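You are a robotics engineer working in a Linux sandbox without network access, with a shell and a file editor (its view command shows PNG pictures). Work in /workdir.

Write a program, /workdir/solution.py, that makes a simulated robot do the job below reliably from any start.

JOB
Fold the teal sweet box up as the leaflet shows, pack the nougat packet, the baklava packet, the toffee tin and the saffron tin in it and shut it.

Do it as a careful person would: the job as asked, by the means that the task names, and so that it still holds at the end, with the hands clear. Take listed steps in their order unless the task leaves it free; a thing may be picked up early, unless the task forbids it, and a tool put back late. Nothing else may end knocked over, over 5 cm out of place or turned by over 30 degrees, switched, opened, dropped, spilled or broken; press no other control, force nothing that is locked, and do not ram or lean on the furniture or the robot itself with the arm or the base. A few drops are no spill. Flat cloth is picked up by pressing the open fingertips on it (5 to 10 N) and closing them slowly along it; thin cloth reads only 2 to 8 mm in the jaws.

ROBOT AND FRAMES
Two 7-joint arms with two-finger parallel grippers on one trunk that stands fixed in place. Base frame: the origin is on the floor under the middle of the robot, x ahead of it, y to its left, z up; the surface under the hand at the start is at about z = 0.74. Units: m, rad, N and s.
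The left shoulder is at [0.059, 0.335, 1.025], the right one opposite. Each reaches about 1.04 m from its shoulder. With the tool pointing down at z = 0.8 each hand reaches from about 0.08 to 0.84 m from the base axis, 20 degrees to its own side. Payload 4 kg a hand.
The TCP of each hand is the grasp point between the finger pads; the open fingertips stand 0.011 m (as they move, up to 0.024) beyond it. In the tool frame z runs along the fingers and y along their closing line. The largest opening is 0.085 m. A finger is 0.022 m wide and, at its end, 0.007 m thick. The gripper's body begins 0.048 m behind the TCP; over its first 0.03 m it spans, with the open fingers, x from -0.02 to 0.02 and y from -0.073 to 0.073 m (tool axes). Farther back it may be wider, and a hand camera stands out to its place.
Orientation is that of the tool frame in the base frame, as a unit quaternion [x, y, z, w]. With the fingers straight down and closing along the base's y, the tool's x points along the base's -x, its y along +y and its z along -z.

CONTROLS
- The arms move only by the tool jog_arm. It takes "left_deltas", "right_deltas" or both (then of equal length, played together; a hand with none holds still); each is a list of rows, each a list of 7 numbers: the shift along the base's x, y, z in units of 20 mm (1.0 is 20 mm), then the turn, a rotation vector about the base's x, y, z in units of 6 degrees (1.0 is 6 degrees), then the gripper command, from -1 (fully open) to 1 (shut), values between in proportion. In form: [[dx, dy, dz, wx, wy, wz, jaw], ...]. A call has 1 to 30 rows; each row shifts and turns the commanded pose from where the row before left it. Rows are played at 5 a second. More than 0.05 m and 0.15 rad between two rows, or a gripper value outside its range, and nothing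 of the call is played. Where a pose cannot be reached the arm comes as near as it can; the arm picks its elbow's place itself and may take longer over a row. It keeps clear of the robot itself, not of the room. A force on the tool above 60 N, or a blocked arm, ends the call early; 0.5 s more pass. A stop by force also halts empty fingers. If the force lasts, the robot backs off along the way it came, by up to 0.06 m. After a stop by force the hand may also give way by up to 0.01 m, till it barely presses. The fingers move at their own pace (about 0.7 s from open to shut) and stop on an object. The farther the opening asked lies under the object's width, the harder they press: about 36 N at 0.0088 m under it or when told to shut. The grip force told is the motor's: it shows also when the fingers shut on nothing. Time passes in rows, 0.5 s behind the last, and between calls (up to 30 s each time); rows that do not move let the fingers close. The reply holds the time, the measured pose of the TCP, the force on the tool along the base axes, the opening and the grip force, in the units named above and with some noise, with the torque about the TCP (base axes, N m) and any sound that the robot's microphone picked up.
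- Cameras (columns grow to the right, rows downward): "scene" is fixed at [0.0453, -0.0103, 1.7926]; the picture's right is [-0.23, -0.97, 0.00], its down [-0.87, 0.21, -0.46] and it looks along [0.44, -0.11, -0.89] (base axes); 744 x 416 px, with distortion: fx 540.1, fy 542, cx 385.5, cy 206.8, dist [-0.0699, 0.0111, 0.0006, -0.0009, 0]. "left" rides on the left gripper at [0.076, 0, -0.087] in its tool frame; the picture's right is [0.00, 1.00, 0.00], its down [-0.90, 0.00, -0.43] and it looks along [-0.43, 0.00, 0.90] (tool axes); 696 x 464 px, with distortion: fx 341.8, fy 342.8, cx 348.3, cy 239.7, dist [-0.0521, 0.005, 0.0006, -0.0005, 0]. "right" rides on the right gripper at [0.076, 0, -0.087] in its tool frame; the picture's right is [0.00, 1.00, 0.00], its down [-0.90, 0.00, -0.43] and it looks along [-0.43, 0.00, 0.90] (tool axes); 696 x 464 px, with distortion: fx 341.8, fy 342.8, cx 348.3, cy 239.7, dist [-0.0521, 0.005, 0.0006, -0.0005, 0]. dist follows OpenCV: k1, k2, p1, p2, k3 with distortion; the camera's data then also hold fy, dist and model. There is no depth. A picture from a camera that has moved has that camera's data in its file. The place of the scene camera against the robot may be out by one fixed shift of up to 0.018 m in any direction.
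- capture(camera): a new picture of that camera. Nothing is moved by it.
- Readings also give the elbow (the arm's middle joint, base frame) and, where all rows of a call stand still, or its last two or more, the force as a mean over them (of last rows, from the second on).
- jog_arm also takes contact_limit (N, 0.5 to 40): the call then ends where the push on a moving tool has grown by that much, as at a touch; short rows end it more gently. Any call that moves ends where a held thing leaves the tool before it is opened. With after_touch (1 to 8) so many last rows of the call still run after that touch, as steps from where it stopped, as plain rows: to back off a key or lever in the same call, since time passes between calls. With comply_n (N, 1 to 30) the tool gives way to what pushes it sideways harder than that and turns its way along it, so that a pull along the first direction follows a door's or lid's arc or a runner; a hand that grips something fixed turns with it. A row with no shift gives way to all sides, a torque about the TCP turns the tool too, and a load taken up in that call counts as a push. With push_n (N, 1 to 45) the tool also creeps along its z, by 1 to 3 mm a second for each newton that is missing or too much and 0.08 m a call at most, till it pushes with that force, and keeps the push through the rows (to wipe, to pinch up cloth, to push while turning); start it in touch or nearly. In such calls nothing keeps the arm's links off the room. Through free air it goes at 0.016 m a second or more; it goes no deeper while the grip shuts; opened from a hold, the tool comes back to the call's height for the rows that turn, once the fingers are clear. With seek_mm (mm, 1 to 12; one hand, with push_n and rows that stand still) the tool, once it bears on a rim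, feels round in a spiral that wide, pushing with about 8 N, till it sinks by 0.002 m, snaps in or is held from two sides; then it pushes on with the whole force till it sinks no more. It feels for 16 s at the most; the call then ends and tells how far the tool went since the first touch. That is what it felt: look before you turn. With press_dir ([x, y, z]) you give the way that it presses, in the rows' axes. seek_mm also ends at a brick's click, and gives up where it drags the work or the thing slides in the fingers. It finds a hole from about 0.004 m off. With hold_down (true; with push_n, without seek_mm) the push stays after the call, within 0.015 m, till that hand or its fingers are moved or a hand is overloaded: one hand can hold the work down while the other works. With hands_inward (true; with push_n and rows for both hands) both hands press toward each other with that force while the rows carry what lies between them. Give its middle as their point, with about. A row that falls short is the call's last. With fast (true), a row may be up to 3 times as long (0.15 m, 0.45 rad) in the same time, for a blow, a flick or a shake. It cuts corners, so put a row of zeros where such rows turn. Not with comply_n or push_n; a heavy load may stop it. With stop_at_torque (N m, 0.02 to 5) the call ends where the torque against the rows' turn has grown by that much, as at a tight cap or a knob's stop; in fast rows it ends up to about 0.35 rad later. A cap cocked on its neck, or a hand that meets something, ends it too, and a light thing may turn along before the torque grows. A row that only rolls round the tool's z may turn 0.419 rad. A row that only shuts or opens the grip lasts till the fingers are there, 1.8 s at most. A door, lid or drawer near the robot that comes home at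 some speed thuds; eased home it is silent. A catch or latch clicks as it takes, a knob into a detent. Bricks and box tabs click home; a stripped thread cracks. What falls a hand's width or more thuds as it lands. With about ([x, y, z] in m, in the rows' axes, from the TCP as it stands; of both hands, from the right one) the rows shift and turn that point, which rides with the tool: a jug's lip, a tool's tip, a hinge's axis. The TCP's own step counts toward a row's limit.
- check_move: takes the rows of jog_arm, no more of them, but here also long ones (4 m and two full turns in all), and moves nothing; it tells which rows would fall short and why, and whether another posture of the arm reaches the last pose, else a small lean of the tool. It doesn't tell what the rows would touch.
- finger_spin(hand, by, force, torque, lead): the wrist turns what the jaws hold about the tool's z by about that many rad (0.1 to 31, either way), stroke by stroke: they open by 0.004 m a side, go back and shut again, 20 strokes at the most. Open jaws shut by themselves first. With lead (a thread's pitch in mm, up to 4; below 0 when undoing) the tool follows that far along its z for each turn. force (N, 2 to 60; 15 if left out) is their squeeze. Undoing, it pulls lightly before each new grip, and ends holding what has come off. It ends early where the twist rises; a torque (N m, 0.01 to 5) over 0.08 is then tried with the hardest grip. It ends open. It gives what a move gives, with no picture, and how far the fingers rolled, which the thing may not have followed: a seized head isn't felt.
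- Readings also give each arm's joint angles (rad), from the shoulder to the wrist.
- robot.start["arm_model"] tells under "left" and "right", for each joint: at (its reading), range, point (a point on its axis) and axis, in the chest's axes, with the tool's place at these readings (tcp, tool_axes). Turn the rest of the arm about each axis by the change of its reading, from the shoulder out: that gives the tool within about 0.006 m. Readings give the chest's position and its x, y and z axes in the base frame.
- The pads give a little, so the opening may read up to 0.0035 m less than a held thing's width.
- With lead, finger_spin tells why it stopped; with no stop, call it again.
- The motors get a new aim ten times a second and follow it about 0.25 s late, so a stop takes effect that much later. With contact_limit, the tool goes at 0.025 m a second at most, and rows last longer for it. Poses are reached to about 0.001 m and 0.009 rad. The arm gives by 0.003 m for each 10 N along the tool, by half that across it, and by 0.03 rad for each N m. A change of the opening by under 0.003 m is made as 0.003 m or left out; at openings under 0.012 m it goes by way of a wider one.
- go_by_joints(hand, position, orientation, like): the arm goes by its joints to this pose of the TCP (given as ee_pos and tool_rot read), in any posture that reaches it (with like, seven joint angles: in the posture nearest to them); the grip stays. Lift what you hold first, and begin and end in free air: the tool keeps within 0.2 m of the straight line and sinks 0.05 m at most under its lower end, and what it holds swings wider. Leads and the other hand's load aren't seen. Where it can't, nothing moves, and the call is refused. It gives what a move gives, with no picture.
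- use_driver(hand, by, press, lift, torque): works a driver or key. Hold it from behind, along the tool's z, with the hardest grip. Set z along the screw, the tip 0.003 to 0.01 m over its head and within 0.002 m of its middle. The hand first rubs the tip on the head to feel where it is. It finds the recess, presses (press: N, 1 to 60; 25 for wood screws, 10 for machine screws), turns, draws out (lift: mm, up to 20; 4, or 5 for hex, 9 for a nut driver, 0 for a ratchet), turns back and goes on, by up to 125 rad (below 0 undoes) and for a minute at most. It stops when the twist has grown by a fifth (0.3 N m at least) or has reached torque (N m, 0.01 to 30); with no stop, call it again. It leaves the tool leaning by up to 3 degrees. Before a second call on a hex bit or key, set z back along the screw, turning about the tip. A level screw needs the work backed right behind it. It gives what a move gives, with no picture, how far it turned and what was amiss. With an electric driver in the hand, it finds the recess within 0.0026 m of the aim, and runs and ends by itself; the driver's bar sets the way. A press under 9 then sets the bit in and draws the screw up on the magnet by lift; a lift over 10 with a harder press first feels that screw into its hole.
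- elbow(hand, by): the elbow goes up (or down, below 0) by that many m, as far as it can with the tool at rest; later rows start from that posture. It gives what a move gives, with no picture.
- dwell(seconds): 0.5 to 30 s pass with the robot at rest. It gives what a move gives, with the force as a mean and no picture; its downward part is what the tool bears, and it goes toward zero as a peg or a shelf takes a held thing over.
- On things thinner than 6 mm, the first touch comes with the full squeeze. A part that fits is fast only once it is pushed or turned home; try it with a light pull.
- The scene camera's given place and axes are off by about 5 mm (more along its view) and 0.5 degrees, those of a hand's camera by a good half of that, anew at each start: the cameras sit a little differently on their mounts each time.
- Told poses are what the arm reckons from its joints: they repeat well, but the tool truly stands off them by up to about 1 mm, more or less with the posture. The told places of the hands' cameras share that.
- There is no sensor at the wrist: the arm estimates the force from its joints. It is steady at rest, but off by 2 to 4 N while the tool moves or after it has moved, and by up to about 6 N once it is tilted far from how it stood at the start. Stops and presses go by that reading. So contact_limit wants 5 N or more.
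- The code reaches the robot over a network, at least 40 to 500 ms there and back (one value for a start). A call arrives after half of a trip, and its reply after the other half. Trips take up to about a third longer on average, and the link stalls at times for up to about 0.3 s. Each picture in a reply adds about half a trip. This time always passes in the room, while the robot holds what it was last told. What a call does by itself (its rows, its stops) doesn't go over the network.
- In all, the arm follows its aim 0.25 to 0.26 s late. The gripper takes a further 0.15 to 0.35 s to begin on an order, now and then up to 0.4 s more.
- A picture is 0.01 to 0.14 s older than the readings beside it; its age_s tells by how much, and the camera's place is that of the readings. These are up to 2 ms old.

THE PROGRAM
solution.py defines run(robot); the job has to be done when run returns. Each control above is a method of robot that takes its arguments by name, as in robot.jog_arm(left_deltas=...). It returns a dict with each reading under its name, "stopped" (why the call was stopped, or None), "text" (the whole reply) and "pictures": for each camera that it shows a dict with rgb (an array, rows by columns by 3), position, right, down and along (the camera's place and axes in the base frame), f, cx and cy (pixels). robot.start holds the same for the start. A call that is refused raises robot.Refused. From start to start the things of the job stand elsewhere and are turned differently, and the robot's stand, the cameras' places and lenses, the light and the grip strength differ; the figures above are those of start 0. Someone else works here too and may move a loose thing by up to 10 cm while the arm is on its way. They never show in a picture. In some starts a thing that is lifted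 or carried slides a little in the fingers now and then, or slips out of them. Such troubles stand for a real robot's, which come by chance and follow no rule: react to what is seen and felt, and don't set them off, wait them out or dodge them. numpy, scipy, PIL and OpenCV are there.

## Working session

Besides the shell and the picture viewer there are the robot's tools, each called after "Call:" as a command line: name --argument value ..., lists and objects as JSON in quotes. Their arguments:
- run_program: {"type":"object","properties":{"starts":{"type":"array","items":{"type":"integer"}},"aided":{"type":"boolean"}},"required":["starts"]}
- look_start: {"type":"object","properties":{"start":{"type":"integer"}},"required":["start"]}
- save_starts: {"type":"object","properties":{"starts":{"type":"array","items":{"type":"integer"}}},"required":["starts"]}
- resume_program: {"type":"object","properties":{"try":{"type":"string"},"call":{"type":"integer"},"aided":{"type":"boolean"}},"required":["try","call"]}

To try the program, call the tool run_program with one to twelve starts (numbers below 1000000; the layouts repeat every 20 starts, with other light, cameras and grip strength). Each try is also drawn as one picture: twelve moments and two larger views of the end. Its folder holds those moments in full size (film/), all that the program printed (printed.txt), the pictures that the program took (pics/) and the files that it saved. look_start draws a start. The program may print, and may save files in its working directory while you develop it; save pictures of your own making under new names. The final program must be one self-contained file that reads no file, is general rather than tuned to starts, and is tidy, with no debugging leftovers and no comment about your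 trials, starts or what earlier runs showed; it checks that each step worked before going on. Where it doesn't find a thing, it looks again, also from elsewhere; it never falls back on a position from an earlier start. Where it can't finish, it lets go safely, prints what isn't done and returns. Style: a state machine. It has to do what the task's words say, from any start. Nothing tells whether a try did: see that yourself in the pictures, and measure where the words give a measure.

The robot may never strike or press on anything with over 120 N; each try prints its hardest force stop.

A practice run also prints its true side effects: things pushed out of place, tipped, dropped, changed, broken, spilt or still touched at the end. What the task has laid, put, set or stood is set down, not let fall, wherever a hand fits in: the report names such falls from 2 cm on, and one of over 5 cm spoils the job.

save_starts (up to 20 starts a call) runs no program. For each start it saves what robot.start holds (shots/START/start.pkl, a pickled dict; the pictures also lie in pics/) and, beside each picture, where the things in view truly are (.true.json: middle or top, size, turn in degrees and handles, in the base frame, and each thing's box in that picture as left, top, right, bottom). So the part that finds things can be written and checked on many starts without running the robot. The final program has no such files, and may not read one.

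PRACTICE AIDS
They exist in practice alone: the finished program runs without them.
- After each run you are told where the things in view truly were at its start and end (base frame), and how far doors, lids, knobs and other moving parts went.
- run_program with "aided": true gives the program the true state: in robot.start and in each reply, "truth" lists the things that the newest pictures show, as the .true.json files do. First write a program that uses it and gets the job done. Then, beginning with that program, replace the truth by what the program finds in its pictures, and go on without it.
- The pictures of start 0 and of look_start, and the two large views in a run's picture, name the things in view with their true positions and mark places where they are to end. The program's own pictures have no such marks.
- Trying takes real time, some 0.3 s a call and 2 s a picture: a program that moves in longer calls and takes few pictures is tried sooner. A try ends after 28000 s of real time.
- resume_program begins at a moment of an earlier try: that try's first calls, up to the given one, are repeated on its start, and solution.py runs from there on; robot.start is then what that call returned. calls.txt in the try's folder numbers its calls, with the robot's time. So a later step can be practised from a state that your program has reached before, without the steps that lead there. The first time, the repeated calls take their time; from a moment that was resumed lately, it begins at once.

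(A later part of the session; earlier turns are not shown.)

```bash
cd /workdir/dev; cat f/c_box.py
```

```text
# ---------------------------------------------------------------- seeing the box

def mirrored(half):
    return half + [(-u, v) for u, v in reversed(half)]


def blank():
    """The panels of the flat blank: name -> (parent, point on the crease, way out, outline)."""
    panels = {
        "base": (None, (0, 0), (0, 1), mirrored([(96.5, -91.8), (96.5, 91.5)])),
        "front wall": ("base", (0, 91.5), (0, 1), mirrored([(97, 91.5), (97, 139.7)])),
        "wall top": ("front wall", (0, 139.7), (0, 1), mirrored([(94, 139.7), (94, 146.3)])),
        "inner wall": ("wall top", (0, 146.3), (0, 1), mirrored(
            [(93, 146.3), (91, 193.5), (69, 193.5), (67, 197), (37, 197), (35, 193.5)])),
        "back wall": ("base", (0, -91.8), (0, -1), mirrored([(96.5, -139.7), (96.5, -91.8)])),
        "lid": ("back wall", (0, -139.7), (0, -1), mirrored([(92, -312.7), (92, -139.7)])),
        "flap": ("lid", (0, -312.7), (0, -1), mirrored([(75.5, -352), (87, -312.7)])),
    }
    for end, s in (("near", -1), ("far", 1)):
        def side(*outline):
            return [(s * u, v) for u, v in outline[::s]]
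        panels[end + " side"] = ("base", (s * 96.5, 0), (s, 0), side(
            (96.5, -88), (143.8, -88), (143.8, 88), (96.5, 88)))
        panels[end + " front ear"] = (end + " side", (0, 88), (0, 1), side(
            (99, 88), (142, 88), (142, 129), (132, 149), (99, 149)))
        panels[end + " back ear"] = (end + " side", (0, -88), (0, -1), side(
            (99.7, -142.7), (132, -142.7), (142, -123), (142, -88), (99.7, -88)))
        panels[end + " wing"] = ("lid", (s * 92, 0), (s, 0), side(
            (92, -305.6), (132, -290), (132, -189), (124, -173), (116, -161), (107, -151), (99, -146.3), (92, -145)))
    return panels


PANELS = blank()
NAMES = list(PANELS)
ANGLE = {name: 3 + i for i, name in enumerate(NAMES) if i}
MOUNT = {name: slice(18 + 6 * i, 24 + 6 * i) for i, name in enumerate(("scene", L, R))}


def lineage(name):
    return [name] + lineage(PANELS[name][0]) if PANELS[name][0] else []


MOVED_BY = np.array([[joint in lineage(name) for joint in ANGLE] for name in NAMES])


class View:
    """A picture with its camera, and what is teal, not teal or hidden by the robot in it."""

    def __init__(self, name, picture, limbs):
        self.name, self.rgb = name, np.asarray(picture["rgb"], np.float32)
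        self.told = np.array(picture["position"]) * 1000, np.array([picture[k] for k in ("right", "down", "along")])
        self.focal = np.array([picture["f"], picture.get("fy", picture["f"])])
        self.centre = np.array([picture["cx"], picture["cy"]])
        self.dist = picture.get("dist", [0] * 5)
        self.mount(np.zeros(6))
        self.balance = np.ones(3, np.float32)
        red, green, blue = cv2.split(cv2.GaussianBlur(self.rgb, (0, 0), 0.8))
        bright = cv2.max(red, cv2.max(green, blue))
        self.chroma = (green + blue) / 2 - red
        self.tealness = (cv2.min(green, blue) - red) / (bright + 15)
        self.hidden = np.zeros(red.shape, np.uint8)
        pixels, depths = self.project(limbs[:, :3])
        for pixel, depth, radius in zip(pixels, depths, limbs[:, 3]):
            if depth > radius + 5 and np.abs(pixel).max() < 1500:
                cv2.circle(self.hidden, (int(pixel[0]), int(pixel[1])), int(self.focal[0] * radius / depth), 1, -1)
        teal = (self.tealness > 0.2) & (bright > 40)
        self.vote = np.where(teal, 1, np.where((self.hidden > 0) | (bright < 40), 0, -1)).astype(np.float32)

    def mount(self, error):
        place, axes = self.told
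        self.place, self.axes = place + error[:3] @ axes, turn(error[3:]).T @ axes

    def project(self, points):
        """Pixels and depths of points of the base frame."""
        seen = (points - self.place) @ self.axes.T
        depth = seen[..., 2]
        x, y = np.moveaxis(seen[..., :2] / np.maximum(depth, 15)[..., None], -1, 0)
        k1, k2, p1, p2, k3 = self.dist
        r2 = np.minimum(x * x + y * y, 2.5)
        gain = 1 + r2 * (k1 + r2 * (k2 + r2 * k3))
        bent = [x * gain + 2 * p1 * x * y + p2 * (r2 + 2 * x * x), y * gain + p1 * (r2 + 2 * y * y) + 2 * p2 * x * y]
        return np.stack(bent, -1) * self.focal + self.centre, depth

    @staticmethod
    def sample(image, pixels, outside=0):
        return cv2.remap(image, pixels.astype(np.float32), None, cv2.INTER_LINEAR, borderValue=(outside,) * 3)

    def plan(self, image, middle, half, step):
        """The image as seen from above, on the level rectangle of those half widths about middle."""
        x, y = np.meshgrid(*(np.arange(-h, h + step / 2, step) for h in half * np.ones(2)), indexing="ij")
        pixels, depth = self.project(np.stack([x, y, 0 * x], -1) + middle)
        return self.sample(image, np.where(depth[..., None] > 30, pixels, -9))


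class Shape:
    """The box at one state: where its panels and creases are in the base frame."""

    def __init__(self, state):
        frame = Frame(*state[:4])
        self.placing, self.creases = {None: (frame.axes, frame.origin)}, []
        for name, (parent, crease, out, _) in PANELS.items():
            axes, origin = self.placing[parent]
            if parent:
                crease, axis = np.array([*crease, CARD / 2]), np.array([out[1], -out[0], 0])
                self.creases.append((axes @ crease + origin, axes @ axis))
                fold = turn(axis * state[ANGLE[name]])
                axes, origin = axes @ fold, axes @ (crease - fold @ crease) + origin
            self.placing[name] = axes, origin

    def faces(self, view):
        """The rim points of the face that each panel turns to the camera, with their ways out and panels."""
        points, outward = [], []
        for name in NAMES:
            axes, origin = self.placing[name]
            inside = (view.place - origin) @ axes[:, 2] > CARD / 2
            points.append(RIMS[name][0] @ axes[:, :2].T + origin + inside * CARD * axes[:, 2])
            outward.append(RIMS[name][1] @ axes[:, :2].T)
        return np.vstack(points), np.vstack(outward)

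    def silhouette(self, view, points=None):
        pixels, depth = view.project(self.faces(view)[0] if points is None else points)
        image = np.zeros(view.vote.shape, np.uint8)
        fixed = np.round(np.clip(pixels, -3000, 3000) * 8).astype(np.int32)
        for part in RIM_PARTS:
            cv2.fillPoly(image, [fixed[part]], 1, shift=3)
        return image


def rim(outline, step=7):
    """Points along an anticlockwise outline, and the way out at each (none at the corners)."""
    points, outward = [], []
    for a, b in zip(np.array(outline, float), np.roll(outline, -1, 0)):
        length = np.linalg.norm(b - a)
        count = int(length // step)
        points += [a] + [a + (b - a) * (i + 0.5) / count for i in range(count)]
        outward += [(0, 0)] + [((b - a)[1] / length, (a - b)[0] / length)] * count
    return np.array(points), np.array(outward)


RIMS = {name: rim(panel[3]) for name, panel in PANELS.items()}
RIM_PANEL = np.concatenate([np.full(len(RIMS[name][0]), i) for i, name in enumerate(NAMES)])
RIM_PARTS = [np.flatnonzero(RIM_PANEL == i) for i in range(len(NAMES))]


class Box:
    """A running estimate of the box's place, its crease angles and the cameras' mounting errors."""

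    def __init__(self):
        self.state = np.concatenate([[550, 0, 742, 0], np.zeros(32)])
        spread = [0, 0, 6, 0] + [0] * 14 + [7, 7, 10, 0.6, 0.6, 0.6] + [3, 3, 4, 0.35, 0.35, 0.35] * 2
        self.covariance = np.diag(np.square(spread, dtype=float))
        self.firm = {}   # angles of the creases that are locked

    @property
    def frame(self):
        return Frame(*self.state[:4])

    def __getitem__(self, name):
        return self.state[ANGLE[name]]

    def __setitem__(self, name, angle):
        self.state[ANGLE[name]] = angle

    def loosen(self, index, spread):
        self.covariance[index, :] = self.covariance[:, index] = 0
        self.covariance[index, index] = spread ** 2

    def agreement(self, views, state):
        """The area (mm2) of teal inside the box's silhouettes, less that of anything else."""
        shape, total = Shape(state), 0
        for view in views:
            scale = np.linalg.norm(view.place - state[:3]) / view.focal[0]
            total += cv2.sumElems(view.vote * shape.silhouette(view))[0] * scale ** 2
        return total

    def edges(self, view, state, reach):
        """How far the teal's edge lies off the model's along its silhouette, and how that changes with the state."""
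        view.mount(state[MOUNT[view.name]])
        shape = Shape(state)
        points, outward = shape.faces(view)
        silhouette = shape.silhouette(view, points)
        pixels, depth = view.project(points)
        slopes = np.stack([view.project(points + e)[0] - pixels for e in np.eye(3)], -1)
        normal = np.cross(outward, [shape.placing[name][0][:, 2] for name in np.array(NAMES)[RIM_PANEL]])
        along = np.einsum("nij,nj->ni", slopes, normal)
        across = along[:, ::-1] * (1, -1) / np.maximum(np.linalg.norm(along, axis=1), 1e-9)[:, None]
        across *= np.sign(np.einsum("nij,nj,ni->n", slopes, outward, across))[:, None]
        scale = view.focal[0] / np.maximum(depth, 40)
        beyond = (pixels + across * np.maximum(2.5 * scale, 2)[:, None])[None]
        free = (view.sample(silhouette, beyond)[0] == 0) & (view.sample(view.hidden, beyond, 1)[0] == 0)
        keep = np.flatnonzero(free & across.any(1) & (depth > 40))
        if not len(keep):
            return np.zeros(0), np.zeros((0, len(state))), np.zeros(0), 0
        points, pixels, across, scale = points[keep], pixels[keep], across[keep], scale[keep]
        pitch = np.maximum(reach * scale / 12, 0.6)
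        steps = np.arange(-16, 17)
        line = pixels[:, None] + steps[:, None] * (across * pitch[:, None])[:, None]
        chroma, tealness = view.sample(view.chroma, line), view.sample(view.tealness, line)
        fall = chroma[:, 2:-4] - chroma[:, 4:-2]
        fits = (tealness[:, :-8] > 0.22) & (tealness[:, 8:] < 0.18)
        best = np.argmax(fall[:, 1:-1] * fits * np.exp(-(steps[4:-4] / 12) ** 2), 1)
        rows = np.arange(len(keep))
        before, peak, after = (fall[rows, best + i] for i in range(3))
        found = fits[rows, best] & (peak > 3) & (peak >= before) & (peak >= after)
        offset = (best - 12 + 0.5 * (after - before) / np.maximum(2 * peak - before - after, 1e-6)) * pitch
        slope = np.einsum("nij,ni->nj", slopes[keep], across)

        def swing(centre, axis):
            return np.radians(np.cross(points - centre, slope) @ axis)
        change = np.zeros((len(keep), len(state)))
        change[:, :3], change[:, 3] = slope, swing(state[:3], UP)
        change[:, 4:18] = np.transpose([swing(*crease) for crease in shape.creases]) * MOVED_BY[RIM_PANEL[keep]]
        change[:, MOUNT[view.name]] = -np.hstack([slope @ view.axes.T, swing(view.place, view.axes.T)])
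        noise = np.hypot(0.35, 0.5 * scale)
        return (offset / noise)[found], (change / noise[:, None])[found], (offset / scale)[found], len(keep)

    def fit(self, views, reaches=(14, 9, 6, 4, 3)):
        """Updates the estimate by the edges in the views; tells how many edge points agree, and of how many."""
        prior, state = self.state, self.state.copy()
        for reach in reaches:
            offset, change, miss, count = zip(*(self.edges(view, state, reach) for view in views))
            offset, change, miss = map(np.concatenate, (offset, change, miss))
            weight = 0.15 / (1 + (2.5 * miss / reach) ** 2) ** 2
            information = change.T @ (change * weight[:, None])
            posterior = np.linalg.solve(np.eye(len(state)) + self.covariance @ information, self.covariance)
            state = prior + posterior @ (change.T @ (weight * offset) + information @ (state - prior))
        self.state, self.covariance = state, posterior
        for view in views:
            view.mount(state[MOUNT[view.name]])
        return int(np.sum(np.abs(miss) < 2)), sum(count)

    def follow(self, views, expected):
        """Brings the estimate up to date after a step that should have left these crease angles."""
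        for name, angle in self.firm.items():
            self[name] = angle
        before = self.state.copy()
        for name, angle in expected.items():
            self[name] = angle
        for index, spread in ((0, 12), (1, 12), (3, 3)):
            self.loosen(index, spread)
        for name, index in ANGLE.items():
            self.loosen(index, 0.7 if name in self.firm else 10 if name in expected else 4 if abs(self[name]) > 3 else 0.7)
        goal, covariance, tries = self.state, self.covariance, []
        for half, yaws in ((0, ()), (132, range(-36, 37, 4))):
            self.state, self.covariance = goal.copy(), covariance
            if half:
                self.search(views, half, yaws)
            if expected:
                undone = (before - goal) * (np.arange(len(goal)) >= 4)
                share = max((0, 0.25, 0.5, 0.75, 1, -0.2),
                            key=lambda f: self.agreement(views, self.state + f * undone) - 250 * abs(f))
                self.state = self.state + share * undone
            if self["back wall"] > 5:
                self.search_lid(views)
            good, count = self.fit(views)
            tries.append((good, count, self.state, self.covariance))
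            if good > max(40, 0.62 * count):
                break
        good, count, self.state, self.covariance = max(tries, key=lambda result: result[0])
        if good < max(25, 0.35 * count):
            self.state, self.covariance = before, covariance
            return False
        return True

    def search_lid(self, views):
        """The raised lid swings freely: tries its angles all over, and keeps a pair that matches clearly better."""
        indices = [ANGLE["back wall"], ANGLE["lid"]]

        def posed(angles):
            state = self.state.copy()
            state[indices] = angles
            return state
        pairs = [(15, 0), (30, 0), (30, 15), (42, 20), (42, 40), (53, 57), (65, 35), (70, 70), (88, 45), (88, 72), (89, 92)]
        best = max(pairs, key=lambda pair: self.agreement(views, posed(pair)))
        best = max((np.add(best, (a, b)) for a in (-7, 0, 7) for b in (-8, 0, 8)),
                   key=lambda pair: self.agreement(views, posed(pair)))
        if self.agreement(views, posed(best)) > self.agreement(views, self.state) + 600:
            self.state, self.covariance = posed(best), self.covariance.copy()
            for index in indices:
                self.loosen(index, 10)

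    def take_height(self, z, spread=0.4):
        """Corrects the estimate by a touch of the mat."""
        gain = self.covariance[:, 2] / (self.covariance[2, 2] + spread ** 2)
        self.state = self.state + gain * (z - self.state[2])
        self.covariance = self.covariance - np.outer(gain, self.covariance[2])

    def end_calibration(self):
        for index in (2, *range(18, 36)):
            self.loosen(index, 0)

    def rims(self):
        """Points along the edges of all panels, in the box frame."""
        shape = Shape(np.concatenate([np.zeros(4), self.state[4:]]))
        return np.vstack([RIMS[name][0] @ shape.placing[name][0][:, :2].T + shape.placing[name][1] for name in NAMES])

    def height_along(self, way):
        """The height of the box's highest edge near that way of the box frame."""
        points = self.rims()
        track = np.vstack([np.linspace(a[:2], b[:2], 12) for a, b in zip(way, way[1:])])
        near = np.linalg.norm(points[:, None, :2] - track, axis=2).min(1) < 75
        return points[near, 2].max(initial=0)

    def grey_balance(self, view):
        """The gains that make the mat round the box grey, or None where too little of it shows."""
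        inside = Shape(self.state).silhouette(view)
        ring = cv2.dilate(inside, np.ones((19, 19), np.uint8)) > cv2.dilate(inside, np.ones((9, 9), np.uint8))
        colours = view.rgb[ring & (view.vote < 0)]
        if len(colours) < 800:
            return None
        grey = np.median(colours, 0)
        return grey.mean() / grey

    def search(self, views, half, yaws):
        """Moves the estimate to where the box's shape matches the teal best, within half of where it is."""
        step, best = 6, (-np.inf, None)
        middle = self.state[:3] + 10 * UP
        votes = [view.plan(view.vote, middle, 372 + half // step * step, step) for view in views]
        for yaw in yaws:
            state = self.state + np.eye(36)[3] * yaw
            shape = Shape(state)
            match = sum(cv2.matchTemplate(vote, view.plan(shape.silhouette(view).astype(np.float32), middle, 372, step), cv2.TM_CCORR)
                        for view, vote in zip(views, votes))
            state[:2] += (np.array(np.unravel_index(match.argmax(), match.shape)) - half // step) * step
            best = max(best, (match.max(), state), key=lambda pair: pair[0])
        self.state = best[1]


def limbs(readings, own=None):
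    """Balls (x, y, z, radius) that cover the robot's arms and hands."""
    balls = []
    for hand in HANDS:
        axes = Rotation.from_quat(readings[hand + "_tool_rot"]).as_matrix()
        tcp, elbow = (np.array(readings[hand + key]) * 1000 for key in ("_ee_pos", "_elbow"))
        half = readings[hand + "_finger_gap"] * 500

        def tool(x, y, z, radius):
            return [*(tcp + axes @ (x, y, z)), radius]
        chains = [[tool(0, s * (half + 3), 16, 14), tool(0, s * (half + 12), -22, 20), tool(0, s * 56, -55, 24)] for s in (-1, 1)]
        chains.append([tool(0, 0, -52, 34), tool(0, 0, -85, 50)])
        if hand != own:
            chains.append([tool(0, 0, -110, 55), tool(0, 0, TIP - WRIST, 72), [*elbow, 78], [*SHOULDER[hand], 75]])
            chains.append([tool(80, 0, -100, 36), tool(70, 0, -165, 48)])
        for chain in chains:
            balls += [np.linspace(a, b, 10) for a, b in zip(chain, chain[1:])]
    return np.vstack(balls)
```

```bash
cd /workdir/dev; cat f/d_sweets.py f/h.py f/sab.py; cat sm.py ed.py
```

```text
# ------------------------------------------------------------- seeing the sweets

# name -> size, how much a colour is that of its top, and its place (u, v) in the box
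SWEETS = {
    "nougat packet": ((85, 42, 20), lambda r, g, b: (g - np.maximum(r, b) - 0.005) / 0.08, (35, -35)),
    "baklava packet": ((75, 46, 20), lambda r, g, b: (np.minimum(r - b, r - 2 * g + b) - 0.05) / 0.2, (-35, -36)),
    "toffee tin": ((52, 52, 19), lambda r, g, b: (np.minimum(r, 1.2 * g) - b - 0.25) / 0.2, (37, 42)),
    "saffron tin": ((52, 52, 19), lambda r, g, b: (np.minimum(b - r, r - g) - 0.01) / 0.08, (-37, 39)),
}
WHITE_BACKED = "nougat packet"   # the others have their colour on all sides


def difference(one, other, shade):
    """How unlike two colours are, from 0 to 1; shade is the weight of their brightness."""
    a, b = one.mean(-1) + 20, other.mean(-1) + 20
    change = np.linalg.norm((one + 20) / a[..., None] - (other + 20) / b[..., None], axis=-1)
    change += shade * np.abs(a - b) / (a + b)
    return change / (change + 0.18)


class Sweet:
    """A packet or tin. Its place is the middle (x, y, z) of its top and its yaw, in the base frame."""

    def __init__(self, name):
        self.name, (self.size, self.tint, self.slot) = name, SWEETS[name]
        self.round = self.size[0] == self.size[1]
        if self.round:
            angles = np.arange(0, 360, 10)
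            outward = np.stack([cosd(angles), sind(angles)], 1)
            points = outward * self.size[0] / 2
        else:
            points, outward = rim(np.array(mirrored([(1, -1), (1, 1)])) * self.size[:2] / 2)
        self.points, self.outward = (np.pad(p[outward.any(1)], ((0, 0), (0, 1))) for p in (points, outward))
        self.place = None     # as last seen
        self.ruled_out = []   # places where a close look didn't show it

    def rim(self):
        """Points round its top, where it was last seen."""
        return Frame(*self.place).point(self.points)

    def cue(self, view, tumbled):
        """How much each pixel has the colour of the sweet's top or, if it has tumbled, of any side, from 0 to 1."""
        red, green, blue = cv2.split(cv2.GaussianBlur(view.rgb, (0, 0), 0.8) * view.balance)
        bright = cv2.max(red, cv2.max(green, blue)) + 25
        teal = cv2.dilate((view.tealness > 0.16).astype(np.uint8), np.ones((3, 3), np.uint8))
        cue = self.tint(red / bright, green / bright, blue / bright)
        if tumbled and self.name == WHITE_BACKED:
            pale = cv2.min(red, cv2.min(green, blue))
            cue = np.maximum(cue, 2 * (pale / (cv2.medianBlur(view.rgb[..., 1].astype(np.uint8), 151) + 1.0) - 1.05))
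        return (np.clip(cue, 0, 1) * (1 - teal)).astype(np.float32)

    def spots(self, views, middle, half, tumbled=False):
        """The likeliest places within half of middle, and how likely: patches of the colour on a plain ground."""
        step, colour, pattern, seen, half = 4, 0, 0, 0, half * np.ones(2)
        for view in views:
            visible = view.plan((view.hidden == 0).astype(np.float32), middle, half + 80, step)
            grey = np.log(view.plan(view.rgb[..., 1], middle, half + 80, step) + 30)
            colour += view.plan(self.cue(view, tumbled), middle, half + 80, step) * visible
            pattern += (np.abs(grey - cv2.medianBlur(grey, 5)) > 0.04) * visible
            seen += visible
        colour, pattern = colour / np.maximum(seen, 1), pattern / np.maximum(seen, 1)

        def ring(image):
            return 1.7 * cv2.blur(image, (39, 39)) - 0.7 * cv2.blur(image, (25, 25))
        plain = np.clip(1.6 - 4 * ring(pattern), 0, 1)
        match = ((cv2.GaussianBlur(colour, (0, 0), 3.6) - 2 * ring(colour)) * plain)[20:-20, 20:-20].copy()
        spots = []
        for _ in range(3):
            i, j = np.unravel_index(match.argmax(), match.shape)
            if match[i, j] > 0.04:
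                spots.append((middle + (i * step - half[0], j * step - half[1], 0), match[i, j]))
            cv2.circle(match, (int(j), int(i)), 15, 0, -1)
        return spots

    def tumbled_spot(self, views, middle, half):
        """Where the sweet likeliest is within half of middle, whichever side is up, or None."""
        spots = self.spots(views, middle, half, True)
        return spots[0][0] if spots and spots[0][1] > 0.08 else None

    def contrast(self, views, places, blur):
        """For each place, how clearly the pictures show the sweet's outline there, with a plain ground beyond it."""
        cos, sin = cosd(places[:, 3:]), sind(places[:, 3:])

        def turned(p):
            return np.stack([p[:, 0] * cos - p[:, 1] * sin, p[:, 0] * sin + p[:, 1] * cos, p[:, 2] * cos], -1)
        top, outward = turned(self.points) + places[:, None, :3], turned(self.outward)
        clear = seen = 0
        for view in views:
            margin = max(blur, 1.3 * np.linalg.norm(view.place - top[0, 0]) / view.focal[0])
            edge = top - self.size[2] * UP * (np.sum((view.place - top) * outward, -1, keepdims=True) > 0)
            probes = (edge, -margin), (edge, margin), (edge, margin + 6), (top, -margin), (top, margin)
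            pixels = [view.project(points + off * outward)[0] for points, off in probes]
            inner, outer, beyond, on_top, off_top = (view.sample(view.rgb, p) for p in pixels)
            visible = view.sample(view.hidden, pixels[1], 1) == 0
            score = 0.7 * (difference(inner, outer, 1.5) - difference(outer, beyond, 0))
            score += 0.3 * difference(on_top, off_top, 1.5)
            clear, seen = clear + (score * visible).mean(1), seen + visible.mean(1)
        return clear / np.maximum(seen, 0.6)

    def match(self, views, spot, yaws=range(-90, 90, 9)):
        """The place about that spot where the outline fits best, and how well it fits."""
        best, stages = np.array([[*spot, 0]]), (
            (4, 3, [0], yaws), (1, 1.5, (-2, 0, 2), (-4, 0, 4)), (1, 0.75, [0], (-2, 0, 2)))
        for count, step, rises, turns in stages:
            shifts = np.arange(-count, count + 1) * step
            grid = np.stack(np.meshgrid(shifts, shifts, rises, [0] if self.round else turns), -1)
            places = (best[:, None] + grid.reshape(-1, 4)).reshape(-1, 4)
            fits = self.contrast(views, places, max(0.75 * step, 1.2))
            best = places[np.argsort(-fits)[:12]]
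        return best[0], fits.max()

    def suits(self, views, place):
        """Whether the top at that place may be this sweet's: glare can bleach it, but not give it another's colour."""
        points = Frame(*place).point(np.vstack([self.points * share for share in (0.2, 0.4, 0.6, 0.8)]))
        colours = []
        for view in views:
            pixels = view.project(points)[0][None]
            colours += list(view.sample(view.rgb, pixels)[view.sample(view.hidden, pixels, 1) == 0] * view.balance)
        if not colours:
            return False
        colour = np.mean(colours, 0)
        tints = {name: tint(*colour / (colour.max() + 25)) for name, (_, tint, _) in SWEETS.items()}
        return max(tints.values()) <= max(tints[self.name], 0.1)

    def candidates(self, views, middle, half, floor):
        spots = self.spots(views, np.array([*middle[:2], floor + self.size[2]]), half)
        if self.place is not None:
            spots.append(((*self.place[:2], floor + self.size[2]), 0.15))
        return [(*self.match(views, spot), colour) for spot, colour in spots]

    def find(self, views, middle, half, floor):
        """Looks for the sweet, lying at the height floor within half of middle; gives its outline's fit, or 0."""
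        found = [(fit * colour ** 0.3, fit, place) for place, fit, colour in self.candidates(views, middle, half, floor)
                 if self.suits(views, place) and all(np.linalg.norm((place - other)[:2]) > 25 for other in self.ruled_out)]
        score, fit, place = max(found, key=lambda result: result[0], default=(0, 0, None))
        if score <= 0.21:
            return 0
        self.place = place
        return fit

# ===== dev harness
import pickle, time, sys
_log = open('log.txt', 'w'); _looks = open('looks.pkl', 'wb')
def print(*a): _log.write(' '.join(str(x) for x in a) + '\n'); _log.flush()
I = lambda a, n=0: ",".join(f"{x:.{n}f}" for x in np.round(a, n) + 0.0)
TN = {n: "teal sweet box " + n.replace("far", "left").replace("near", "right").replace("wing", "lid wing").replace("flap", "lid flap") for n in ANGLE}
SH = {n: "".join(w[0] for w in n.split()).replace("f", "F", n.startswith("far")) if n != "flap" else "fl" for n in ANGLE}
PIV = {"": (0, 0), "inner wall": (0, 170), "wall top": (0, 143.1), "front wall": (0, 115.8), "lid": (0, -226.2), "back wall": (0, -116), "lid flap": (0, -332.1),
       "left lid wing": (110.5, -229.5), "right lid wing": (-110.5, -229.5), "left front ear": (120.5, 117.3), "right front ear": (-120.5, 117.3),
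       "left side": (120.9, 0), "right side": (-120.9, 0), "left back ear": (120.3, -115.5), "right back ear": (-120.3, -115.5)}
class Spy:
    def __init__(s, robot):
        s.r, s.start, s.Refused, s.truth, s.shown, s.fresh, s.n = robot, robot.start, robot.Refused, {}, {}, {}, 0
        s.note(robot.start)
    def note(s, r):
        s.clock = r.get("clock", getattr(s, "clock", 0))
        if "clock" in r: s.last = r
        for t in r.get("truth") or []: s.truth[t["name"]] = t; s.fresh[t["name"]] = s.clock
        extra = [e for e in r["text"].split("\n") if e and not e.startswith(("clock", "left_", "right_", "chest", "stop", "left joints", "right joints", "hardest", "elbow", "picture", "truth"))]
        extra = [e for e in extra if not e.endswith("as far as the arm can: row 1")]
        if extra and s.n and "clock" in r: print("   NOTE", " / ".join(extra)[:300])
        if r.get("stopped"): print("   STOP", r["stopped"][:110])
    def __getattr__(s, name):
        def call(**kw):
            r = getattr(s.r, name)(**kw); s.n += 1; s.note(r)
            if name == "capture":
                pickle.dump(("capture", s.n, kw["camera"], {k: v for k, v in {**s.last, **r}.items() if k not in ("pictures", "text")}), _looks); _looks.flush()
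            return r
        return call
    def frame(s):
        a, b = [], []
        for k, uv in PIV.items():
            t = s.truth.get(("teal sweet box " + k).strip())
            if t and s.fresh[t["name"]] > s.clock - 1.5 and abs(t["centre"][2] - 0.7455) < 0.0012: a.append(uv); b.append(np.array(t["centre"][:2]) * 1000)
        t = s.truth.get("teal sweet box")
        if not t: return None
        if len(a) < 3: return np.array([t["centre"][0] * 1000, t["centre"][1] * 1000, 743.6, t["yaw"] % 360 - 180])
        a, b = np.array(a), np.array(b); ac, bc = a - a.mean(0), b - b.mean(0)
        th = np.degrees(np.arctan2((ac[:, 0] * bc[:, 1] - ac[:, 1] * bc[:, 0]).sum(), (ac * bc).sum()))
        return np.array([*(b.mean(0) - turn([0, 0, th])[:2, :2] @ a.mean(0)), 743.6, th])
    def angles(s):
        now = {SH[n]: round(s.truth[t]["now"]) for n, t in TN.items() if t in s.truth}
        out = " ".join(f"{k}={v}" for k, v in now.items() if abs(v - s.shown.get(k, 0)) > 1)
        s.shown.update({k: v for k, v in now.items() if abs(v - s.shown.get(k, 0)) > 1})
        return out
_move = Arms.move
def move(self, left=(), right=(), **kw):
    try: _move(self, left, right, **kw)
    finally:
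        s = self.robot; r = self.readings; f = sys._getframe(1)
        if f.f_code.co_name == "go": f = f.f_back
        print(f" {s.n} t{r['clock']:.0f} {f.f_code.co_name[:9]}", *[f"{h[0]} {I(self.pose(h)[:3])} d{I(self.give(h))} F{I(np.array(r[h + '_ft_force']) @ self.frame.axes)}" + (f" g{self.gap(h):.1f}/{r[h + '_gripper_force']:.0f}" if self.gap(h) > 0.5 else "") for h, w in zip(HANDS, (left, right)) if len(w)], s.angles())
Arms.move = move
_follow, _fit = Box.follow, Box.fit
def fit(self, *a): q = _fit(self, *a); self.quality += q; return q
Box.fit = fit
def follow(self, views, expected):
    s = JOB.robot; t0 = time.process_time()
    pickle.dump(("follow", s.n, [v.name for v in views], self.state.copy(), self.covariance.copy(), dict(self.firm), expected, s.frame(), {n: s.truth[t]["now"] for n, t in TN.items() if t in s.truth}), _looks); _looks.flush()
    self.quality = []; ok = _follow(self, views, expected); tf = s.frame()
    off = "" if tf is None else " ".join(f"{SH[n]}:{self[n]:.0f}/{s.truth[t]['now']:.0f}" for n, t in TN.items() if t in s.truth and (n in expected or abs(self[n] - s.truth[t]["now"]) > 7))
    print(f"  LOOK {s.n} ok={ok} q{self.quality} cpu{time.process_time() - t0:.2f}", "at " + I(self.state[:4]), "" if tf is None else "err " + I(self.state[:4] - tf, 1), off if tf is not None else " ".join(f"{SH[n]}:{self[n]:.0f}" for n in expected))
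    return ok
Box.follow = follow
_find, _cand = Sweet.find, Sweet.candidates
def cand(self, *a): self.debug = _cand(self, *a); return self.debug
Sweet.candidates = cand
def find(self, views, middle, half, floor, *a):
    s = JOB.robot
    pickle.dump(("find", s.n, [v.name for v in views], self.name, np.array(middle), half, floor, JOB.box.state.copy(), dict(JOB.balances), s.truth.get(self.name)), _looks); _looks.flush()
    ok = _find(self, views, middle, half, floor, *a); t = s.truth.get(self.name)
    def err(p):
        if not t: return I(p)
        e = p[[0, 1, 3]] - [*(np.array(t["centre"][:2]) * 1000), t["yaw"]]; e[2] = 0 if self.round else (e[2] + 90) % 180 - 90; return "e" + I(e)
    print(f"  FIND {s.n} {self.name[:3]} {bool(ok)}", *[("*" if p is self.place else "") + f"{err(p)} f{f:.2f} m{m:.2f}" for p, f, m in self.debug], "" if not t else f"true {I(JOB.box.frame.local(np.array(t['centre']) * 1000))} y{t['yaw']} t{t.get('tilt')}")
    return ok
Sweet.find = find
_match = Sweet.match
def match(self, views, spot, *a):
    p, f = _match(self, views, spot, *a); t = JOB.robot.truth.get(self.name)
    if a: print(f"  HELD {self.name[:3]} seen {I(p[:3] - spot, 1)} f{f:.2f}", "" if not t else f"true {I(np.array(t['centre']) * 1000 + self.size[2] / 2 * UP - spot, 1)} t{t.get('tilt')}")
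    return p, f
Sweet.match = match
def traced(name):
    f = getattr(Job, name)
    def g(self):
        print(f"== {name} call {self.robot.n} t{self.robot.clock:.0f}")
        return NEXT.get(name, lambda j, n: n)(self, f(self))
    setattr(Job, name, g)
for _n in Job.STEPS: traced(_n)
NEXT = {}
def begin(job): pass
def run(robot):
    global JOB
    JOB = Job(Spy(robot)); begin(JOB)
    try: JOB.run()
    except Exception:
        import traceback; print(traceback.format_exc())
_as = Job.astride; _left = [1]
def astride(self, lid, *a):
    if _left and lid > (73, 81)[int(self.robot.start["left_ee_pos"][0] * 1e4) % 2]:
        _left.pop(); raise Setback(f"broken off on purpose at {lid}")
    return _as(self, lid, *a)
Job.astride = astride
"""Compact summary of a run's logs."""
import sys,glob,re
runs=sorted(glob.glob('/workdir/runs/*')); n=sys.argv[1] if len(sys.argv)>1 else runs[-1].split('/')[-1][:3]
for d in sorted(glob.glob(f'/workdir/runs/{n}_*')):
    try: L=open(d+'/log.txt').read().split('\n')
    except FileNotFoundError: print(d,'no log'); continue
    print('##',d.split('/')[-1]); st=''; A={}; last=''; marks=[]
    for l in L:
        if l.startswith('=='): st=l.split()[1]; marks.append(f"{st[:6]}@{l.split()[3]}")
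        elif re.match(r' \d+ t',l): last=l.split()[0]; A.update(dict(re.findall(r'(\w+)=(-?\d+)',l)))
        elif l.startswith('  LOOK'):
            e=re.search(r'err (\S+)',l); bad=[m for m in re.findall(r'(\w+):(-?\d+)/(-?\d+)',l) if m[0] not in('wt','iw') and abs(int(m[1])-int(m[2]))>12]
            if 'ok=False' in l or e and max(abs(float(x)) for x in e[1].split(','))>3.2 and st!='survey' or bad and st not in('roll_over','lift_lid','back_wall'): print('   ',st,l.strip()[:150])
        elif l.startswith('  FIND'):
            e=re.search(r'\*e(\S+)',l)
            if st=='pack' and (' False ' in l or e and max(abs(float(x)) for x in e[1].split(','))>4.5): print('   ',l.strip()[:150])
        elif l.strip(): print('   ',st,last,l.strip().replace('; the commanded pose is now the measured one','')[:140])
    if '-m' in sys.argv: print('   ',*marks)
    print('    END',' '.join(f'{k}={v}' for k,v in A.items()))
def sub(p, *pairs):
    s=open(p).read()
    for a,b in zip(pairs[::2],pairs[1::2]):
        assert s.count(a)==1,(p,a,s.count(a)); s=s.replace(a,b)
    open(p,'w').write(s)
```

```bash
cd /workdir/runs; for s in 84 87; do echo "#### $s"; awk '/== tuck/{f=1} f' 045_start$s/log.txt | head -75 | cut -c1-190; done
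```

```text
#### 84
== tuck call 250 t479
 251 t485 travel l 0,140,84 d0,0,0 F1,0,-2 r 0,-350,138 d0,1,0 F0,1,1 
  LOOK 254 ok=True q[284, 503, 284, 503] cpu1.09 at 449,45,744,0 err 0.7,1.6,0.0,-0.5 
 255 t490 tuck l 0,106,14 d0,1,0 F0,1,-1 r -1,-315,78 d-1,0,0 F-2,2,3 
 256 t494 tuck r -1,-37,73 d-1,0,1 F-1,2,3 bw=90 l=69
 257 t499 tuck l -1,68,97 d-1,0,0 F1,0,-1 g50.0/0 
 258 t502 tuck r -1,-105,40 d-1,-1,0 F-2,-3,0 
 259 t505 squeeze l 1,51,81 d1,2,0 F-1,5,2 g50.8/3 r -1,-104,40 d-1,-3,-1 F-1,-6,1 l=72 fl=97
Setback in closing the lid and tucking its flap in: broken off on purpose at 74
 260 t507 back_off l 0,72,168 d-1,0,0 F-1,-1,1 g50.0/0 r -2,-127,128 d-1,0,1 F-1,-1,0 bw=74 l=57 fl=52
  LOOK 263 ok=True q[284, 478, 291, 477] cpu1.32 at 449,44,744,-1 err 1.0,0.6,0.0,-0.6 bw:72/74 l:58/57 fl:84/53
== tuck call 263 t507
Setback in closing the lid and tucking its flap in: the lid's crease is bent already
 264 t513 back_off l -1,81,199 d0,1,0 F-1,-1,0 g50.0/0 r -2,-145,198 d-1,0,1 F-1,1,2 bw=49 l=40
  LOOK 267 ok=True q[384, 582] cpu0.28 at 450,43,744,-1 err 1.5,-0.3,0.0,-0.6 bw:50/49 l:39/40 fl:85/51
== reopen call 267 t513
 268 t520 travel l 0,89,73 d0,1,0 F-1,0,0 r -2,-44,256 d-2,0,1 F-1,0,0 
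  LOOK 271 ok=True q[288, 452] cpu0.18 at 449,44,744,0 err 0.8,0.6,0.0,-0.4 fl:87/51
 272 t524 reopen l -1,87,50 d2,-2,6 F1,-2,12 r 0,-44,185 d0,0,0 F0,1,2 
 273 t529 reopen r 0,-267,95 d0,0,0 F0,0,1 l=8 fl=48
  LOOK 276 ok=True q[198, 327, 198, 327] cpu1.13 at 448,44,744,0 err 0.5,0.9,0.0,-0.4 bw:4/49 l:7/8 fl:47/48
== lift_lid call 276 t529
 277 t534 travel l 0,88,114 d0,0,1 F-1,2,0 r -91,-243,101 d0,0,0 F-1,2,-1 g30.4/0 bw=3
 279 t538 travel l 0,88,73 d0,0,0 F1,0,0 
  LOOK 282 ok=True q[250, 385] cpu0.13 at 449,44,744,0 err 0.6,0.7,0.0,-0.4 
 283 t543 lift_lid l 0,88,50 d3,-2,5 F2,-1,8 r -92,-252,44 d-1,1,0 F-1,1,0 g2.9/32 nw=90
 284 t546 lift_lid r -93,-175,150 d-1,-3,2 F-1,-6,-2 g2.9/32 l=-8
 285 t550 lift_lid r -92,-225,116 d0,1,0 F-2,0,-2 g23.9/0 l=8 nw=87
  LOOK 288 ok=True q[230, 359] cpu0.30 at 448,43,744,0 err 0.8,0.1,0.0,-0.3 bw:13/3 l:7/8
== back_wall call 288 t550
 289 t555 travel l 0,88,61 d0,0,0 F-1,0,0 r -1,-363,93 d-1,0,0 F-1,3,2 
 290 t559 back_wall l -2,88,50 d1,-1,5 F-1,0,11 r 0,-83,192 d0,0,0 F-1,1,2 l=38
 291 t562 back_wall r 0,-324,139 d0,-1,0 F-2,1,0 l=7
  LOOK 294 ok=True q[275, 432] cpu0.18 at 448,43,744,0 err 0.7,0.3,0.0,-0.3 bw:10/3 l:10/7
Setback in raising the back wall: the back wall didn't stay folded
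 295 t567 back_off l 8,104,138 d-1,0,0 F0,-2,-1 r 0,-355,192 d0,0,0 F-2,1,1 
  LOOK 298 ok=True q[346, 499] cpu0.28 at 448,43,744,0 err 0.9,-0.1,0.0,-0.3 
== lift_lid call 298 t567
 299 t572 travel l -1,87,114 d-1,-1,0 F0,1,1 r -91,-226,122 d0,0,0 F0,1,1 g30.4/0 
 301 t575 travel l 0,88,73 d0,0,0 F1,0,0 
  LOOK 304 ok=True q[236, 376] cpu0.27 at 448,43,744,0 err 0.9,0.1,0.0,-0.4 bw:10/3
 305 t581 lift_lid l 0,88,50 d4,-1,6 F2,-1,9 r -92,-244,67 d0,0,0 F-1,2,1 g2.9/32 nw=90
 306 t584 lift_lid r -92,-175,149 d-1,-3,1 F-1,-4,-2 g2.9/31 l=-9
 307 t588 lift_lid r -91,-227,115 d0,-1,-1 F-1,1,1 g23.9/0 l=6 nw=87
  LOOK 310 ok=True q[216, 350, 216, 350] cpu1.14 at 448,43,744,0 err 0.7,0.9,0.0,-0.3 bw:11/3 l:7/6
== back_wall call 310 t588
 311 t594 travel l 1,88,62 d1,0,0 F2,0,0 r 0,-366,87 d0,-1,-1 F0,0,1 
 312 t598 back_wall l -2,89,50 d2,-1,5 F1,-1,11 r 0,-83,192 d0,0,0 F0,0,2 l=38
 313 t602 back_wall r 0,-323,139 d0,1,0 F1,2,1 l=6
  LOOK 316 ok=True q[278, 431] cpu0.42 at 447,43,744,0 err 0.5,0.0,0.0,-0.3 bw:10/3 l:9/6
Setback in raising the back wall: the back wall didn't stay folded
 317 t607 back_off l 11,105,138 d0,0,0 F-1,0,-1 r 0,-352,192 d0,1,0 F0,0,0 
  LOOK 320 ok=True q[347, 496] cpu0.26 at 448,43,744,0 err 0.7,0.0,0.0,-0.3 
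== lift_lid call 320 t607
 321 t612 travel l 0,88,113 d0,0,0 F0,1,-1 r -92,-227,121 d0,1,1 F-1,0,0 g30.1/0 
 323 t616 travel l -1,87,74 d-1,-1,0 F0,1,0 
  LOOK 326 ok=True q[254, 382] cpu0.17 at 448,43,744,0 err 0.6,-0.1,0.0,-0.2 bw:11/3
 327 t622 lift_lid l -1,89,50 d3,-1,6 F1,-1,12 r -91,-245,64 d0,0,0 F-4,0,-1 g2.9/32 nw=90
 328 t624 lift_lid r -91,-175,148 d0,-4,0 F-2,-4,0 g2.9/32 l=-11
 329 t628 lift_lid r -92,-226,115 d0,-1,-1 F-1,0,0 g23.9/0 l=5 nw=87
  LOOK 332 ok=True q[224, 350] cpu0.32 at 448,43,744,0 err 0.9,0.0,0.0,0.0 bw:12/3 l:6/5
== back_wall call 332 t628
 333 t634 travel l 0,89,62 d0,1,0 F0,0,-1 r 0,-366,84 d0,-1,-1 F0,1,2 
 334 t638 back_wall l -2,88,50 d1,-1,6 F1,-2,10 r 0,-82,193 d0,0,0 F0,0,1 l=37
 335 t642 back_wall r 0,-323,139 d0,1,1 F-3,0,0 l=4
  LOOK 338 ok=True q[282, 432] cpu0.44 at 448,43,744,0 err 0.9,0.2,0.0,-0.1 bw:10/3 l:8/4
Setback in raising the back wall: the back wall didn't stay folded
 339 t647 back_off l 10,105,138 d0,0,0 F0,1,-1 r 1,-353,193 d0,0,1 F-2,0,0 
  LOOK 342 ok=True q[350, 496] cpu0.18 at 448,43,744,0 err 0.9,-0.1,0.0,-0.1 
== lift_lid call 342 t647
 343 t652 travel l 0,88,114 d0,0,0 F-1,2,0 r -92,-229,119 d0,1,1 F0,0,-2 g30.4/0 
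 345 t655 travel l 0,87,73 d0,-1,0 F-2,-1,0 
  LOOK 348 ok=True q[245, 379] cpu0.27 at 448,43,744,0 err 0.8,-0.1,0.0,-0.1 bw:11/3
 349 t661 lift_lid l 0,90,50 d3,0,5 F0,-1,9 r -92,-247,61 d-1,0,-1 F-3,0,1 g2.9/31 nw=90
 350 t664 lift_lid r -91,-175,148 d0,-4,0 F-1,-4,-1 g2.9/32 l=-13
#### 87
== tuck call 250 t419
 251 t423 travel l 0,139,84 d0,-1,0 F0,2,0 r 0,-352,135 d0,0,0 F0,0,0 
  LOOK 254 ok=True q[322, 476] cpu0.42 at 657,43,744,-1 err -0.1,0.2,0.5,0.3 l:-8/-0
 255 t426 tuck l 0,105,13 d0,0,-1 F0,2,2 r 0,-316,75 d0,1,0 F-1,1,1 
 256 t430 tuck r 1,-37,73 d1,0,1 F-1,2,4 bw=90 l=69
 257 t435 tuck l 0,67,97 d0,0,-1 F1,2,1 g50.3/0 
 258 t438 tuck r 0,-104,41 d0,0,0 F-1,0,1 
 259 t440 squeeze l 0,52,81 d0,3,0 F-3,7,4 g51.1/2 r 0,-104,41 d0,-3,0 F-1,-4,1 l=73 fl=93
Setback in closing the lid and tucking its flap in: broken off on purpose at 74
 260 t443 back_off l 1,72,167 d0,0,-1 F1,0,2 g50.3/0 r 1,-127,128 d0,0,0 F0,0,0 bw=73 l=58 fl=52
  LOOK 263 ok=True q[334, 474] cpu0.41 at 657,44,744,-1 err -0.1,0.9,0.5,0.3 bw:71/73 l:60/58 fl:79/53
== tuck call 263 t443
Setback in closing the lid and tucking its flap in: the lid's crease is bent already
 264 t447 back_off l 0,79,198 d-1,0,-2 F0,2,1 g50.3/0 r 1,-147,198 d0,-1,0 F1,1,0 bw=47 l=40 fl=48
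  LOOK 267 ok=True q[431, 592] cpu0.38 at 657,43,744,-1 err 0.0,0.3,0.5,0.3 bw:48/47 l:39/40 fl:82/48
== reopen call 267 t447
 268 t453 travel l 0,87,73 d0,-1,0 F0,1,1 r 0,-51,258 d0,0,1 F1,1,-1 
  LOOK 271 ok=True q[294, 389] cpu0.37 at 657,43,744,-1 err -0.3,-0.5,0.5,0.3 fl:83/48
 272 t456 reopen l -1,87,50 d4,-2,9 F2,2,14 r 0,-52,189 d0,-1,2 F-2,1,1 
 273 t461 reopen r 0,-267,95 d0,0,0 F-1,0,0 l=8 fl=46
  LOOK 276 ok=True q[241, 354] cpu0.34 at 657,42,744,-1 err -0.4,-0.6,0.5,0.3 bw:4/47 l:7/8 fl:47/46
== lift_lid call 276 t461
 277 t464 travel l 0,88,114 d0,0,0 F-1,3,1 r -92,-243,101 d0,0,0 F0,1,0 g30.0/0 bw=3
 279 t467 travel l 1,88,73 d1,0,0 F-1,2,3 
  LOOK 282 ok=True q[261, 375] cpu0.14 at 657,42,744,-1 err -0.4,-0.6,0.5,0.2 
 283 t472 lift_lid l -2,89,50 d3,0,9 F1,1,14 r -92,-252,44 d0,0,0 F0,3,0 g2.7/25 nw=90
 284 t474 lift_lid r -92,-175,150 d-1,-3,2 F-1,-3,-2 g2.7/25 l=-5
 285 t478 lift_lid r -92,-225,116 d0,0,1 F0,0,-1 g24.2/0 l=12 nw=86
  LOOK 288 ok=True q[243, 333] cpu0.33 at 657,42,744,-1 err -0.5,-0.8,0.5,0.1 bw:11/3 l:12/12
== back_wall call 288 t478
 289 t481 travel l -1,88,62 d-1,0,0 F0,1,2 r 0,-362,99 d0,0,0 F-1,1,0 
 290 t485 back_wall l -3,88,50 d2,-1,9 F-2,2,15 r 0,-82,192 d0,0,0 F0,1,2 l=42
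 291 t488 back_wall r 0,-323,139 d0,1,0 F-1,1,0 l=11
  LOOK 294 ok=True q[312, 435] cpu0.30 at 657,42,744,-1 err -0.4,-0.7,0.5,0.2 bw:11/3 l:13/11
== tuck call 294 t488
 295 t491 travel l 0,139,84 d0,-1,0 F-1,2,3 r 0,-364,105 d0,1,0 F-1,0,0 
  LOOK 298 ok=True q[373, 473] cpu0.25 at 657,43,744,-1 err -0.3,-0.5,0.5,0.2 bw:13/3
 299 t494 tuck l 0,106,13 d0,1,-1 F0,2,1 r 0,-330,45 d0,0,0 F-1,1,0 
 300 t498 tuck r 0,-37,73 d0,0,1 F-1,0,4 bw=85 l=75
 301 t503 tuck l 0,68,97 d0,1,-1 F-1,3,2 g49.5/0 
 302 t505 tuck r 0,-105,40 d0,-1,0 F0,-1,1 bw=88 l=71
 303 t508 squeeze l 1,53,82 d1,4,1 F-1,8,5 g50.7/3 r 0,-106,41 d0,-4,0 F0,-4,1 bw=86 l=75 fl=89
 304 t510 squeeze l 1,53,64 d1,3,1 F-1,6,6 g50.3/2 r 0,-103,41 d0,-3,0 F0,-3,1 bw=90 l=78 fl=101
 305 t512 tuck l 0,69,57 d0,0,0 F-1,0,4 g49.9/1 r 1,-105,41 d1,-1,0 F-1,1,1 bw=87 l=88 fl=90 nw=88
 306 t515 stand_bac l 40,221,191 d0,1,1 F0,3,2 r 40,-261,190 d0,-1,0 F-1,1,-1 Fw=88
  LOOK 310 ok=True q[322, 504] cpu0.22 at 657,44,744,-1 err 0.2,0.9,0.5,0.0 bw:85/87 l:90/88 fl:90/90
== press_home call 310 t517
 311 t521 travel l 0,50,96 d0,0,0 F1,3,2 
  LOOK 314 ok=True q[257, 429, 257, 429] cpu0.84 at 657,44,744,-1 err 0.1,1.2,0.5,0.0 
 315 t526 press_hom l 1,51,48 d1,1,1 F0,3,5 l=93 fl=86
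 316 t528 stand_bac l 40,220,190 d0,0,0 F0,1,1 r 40,-261,190 d0,-1,0 F0,0,0 
  LOOK 320 ok=True q[333, 548, 333, 548] cpu1.07 at 657,44,744,-1 err 0.2,0.9,0.5,0.1 bw:85/87 l:94/94 fl:89/86
The box is folded, packed and shut.
```

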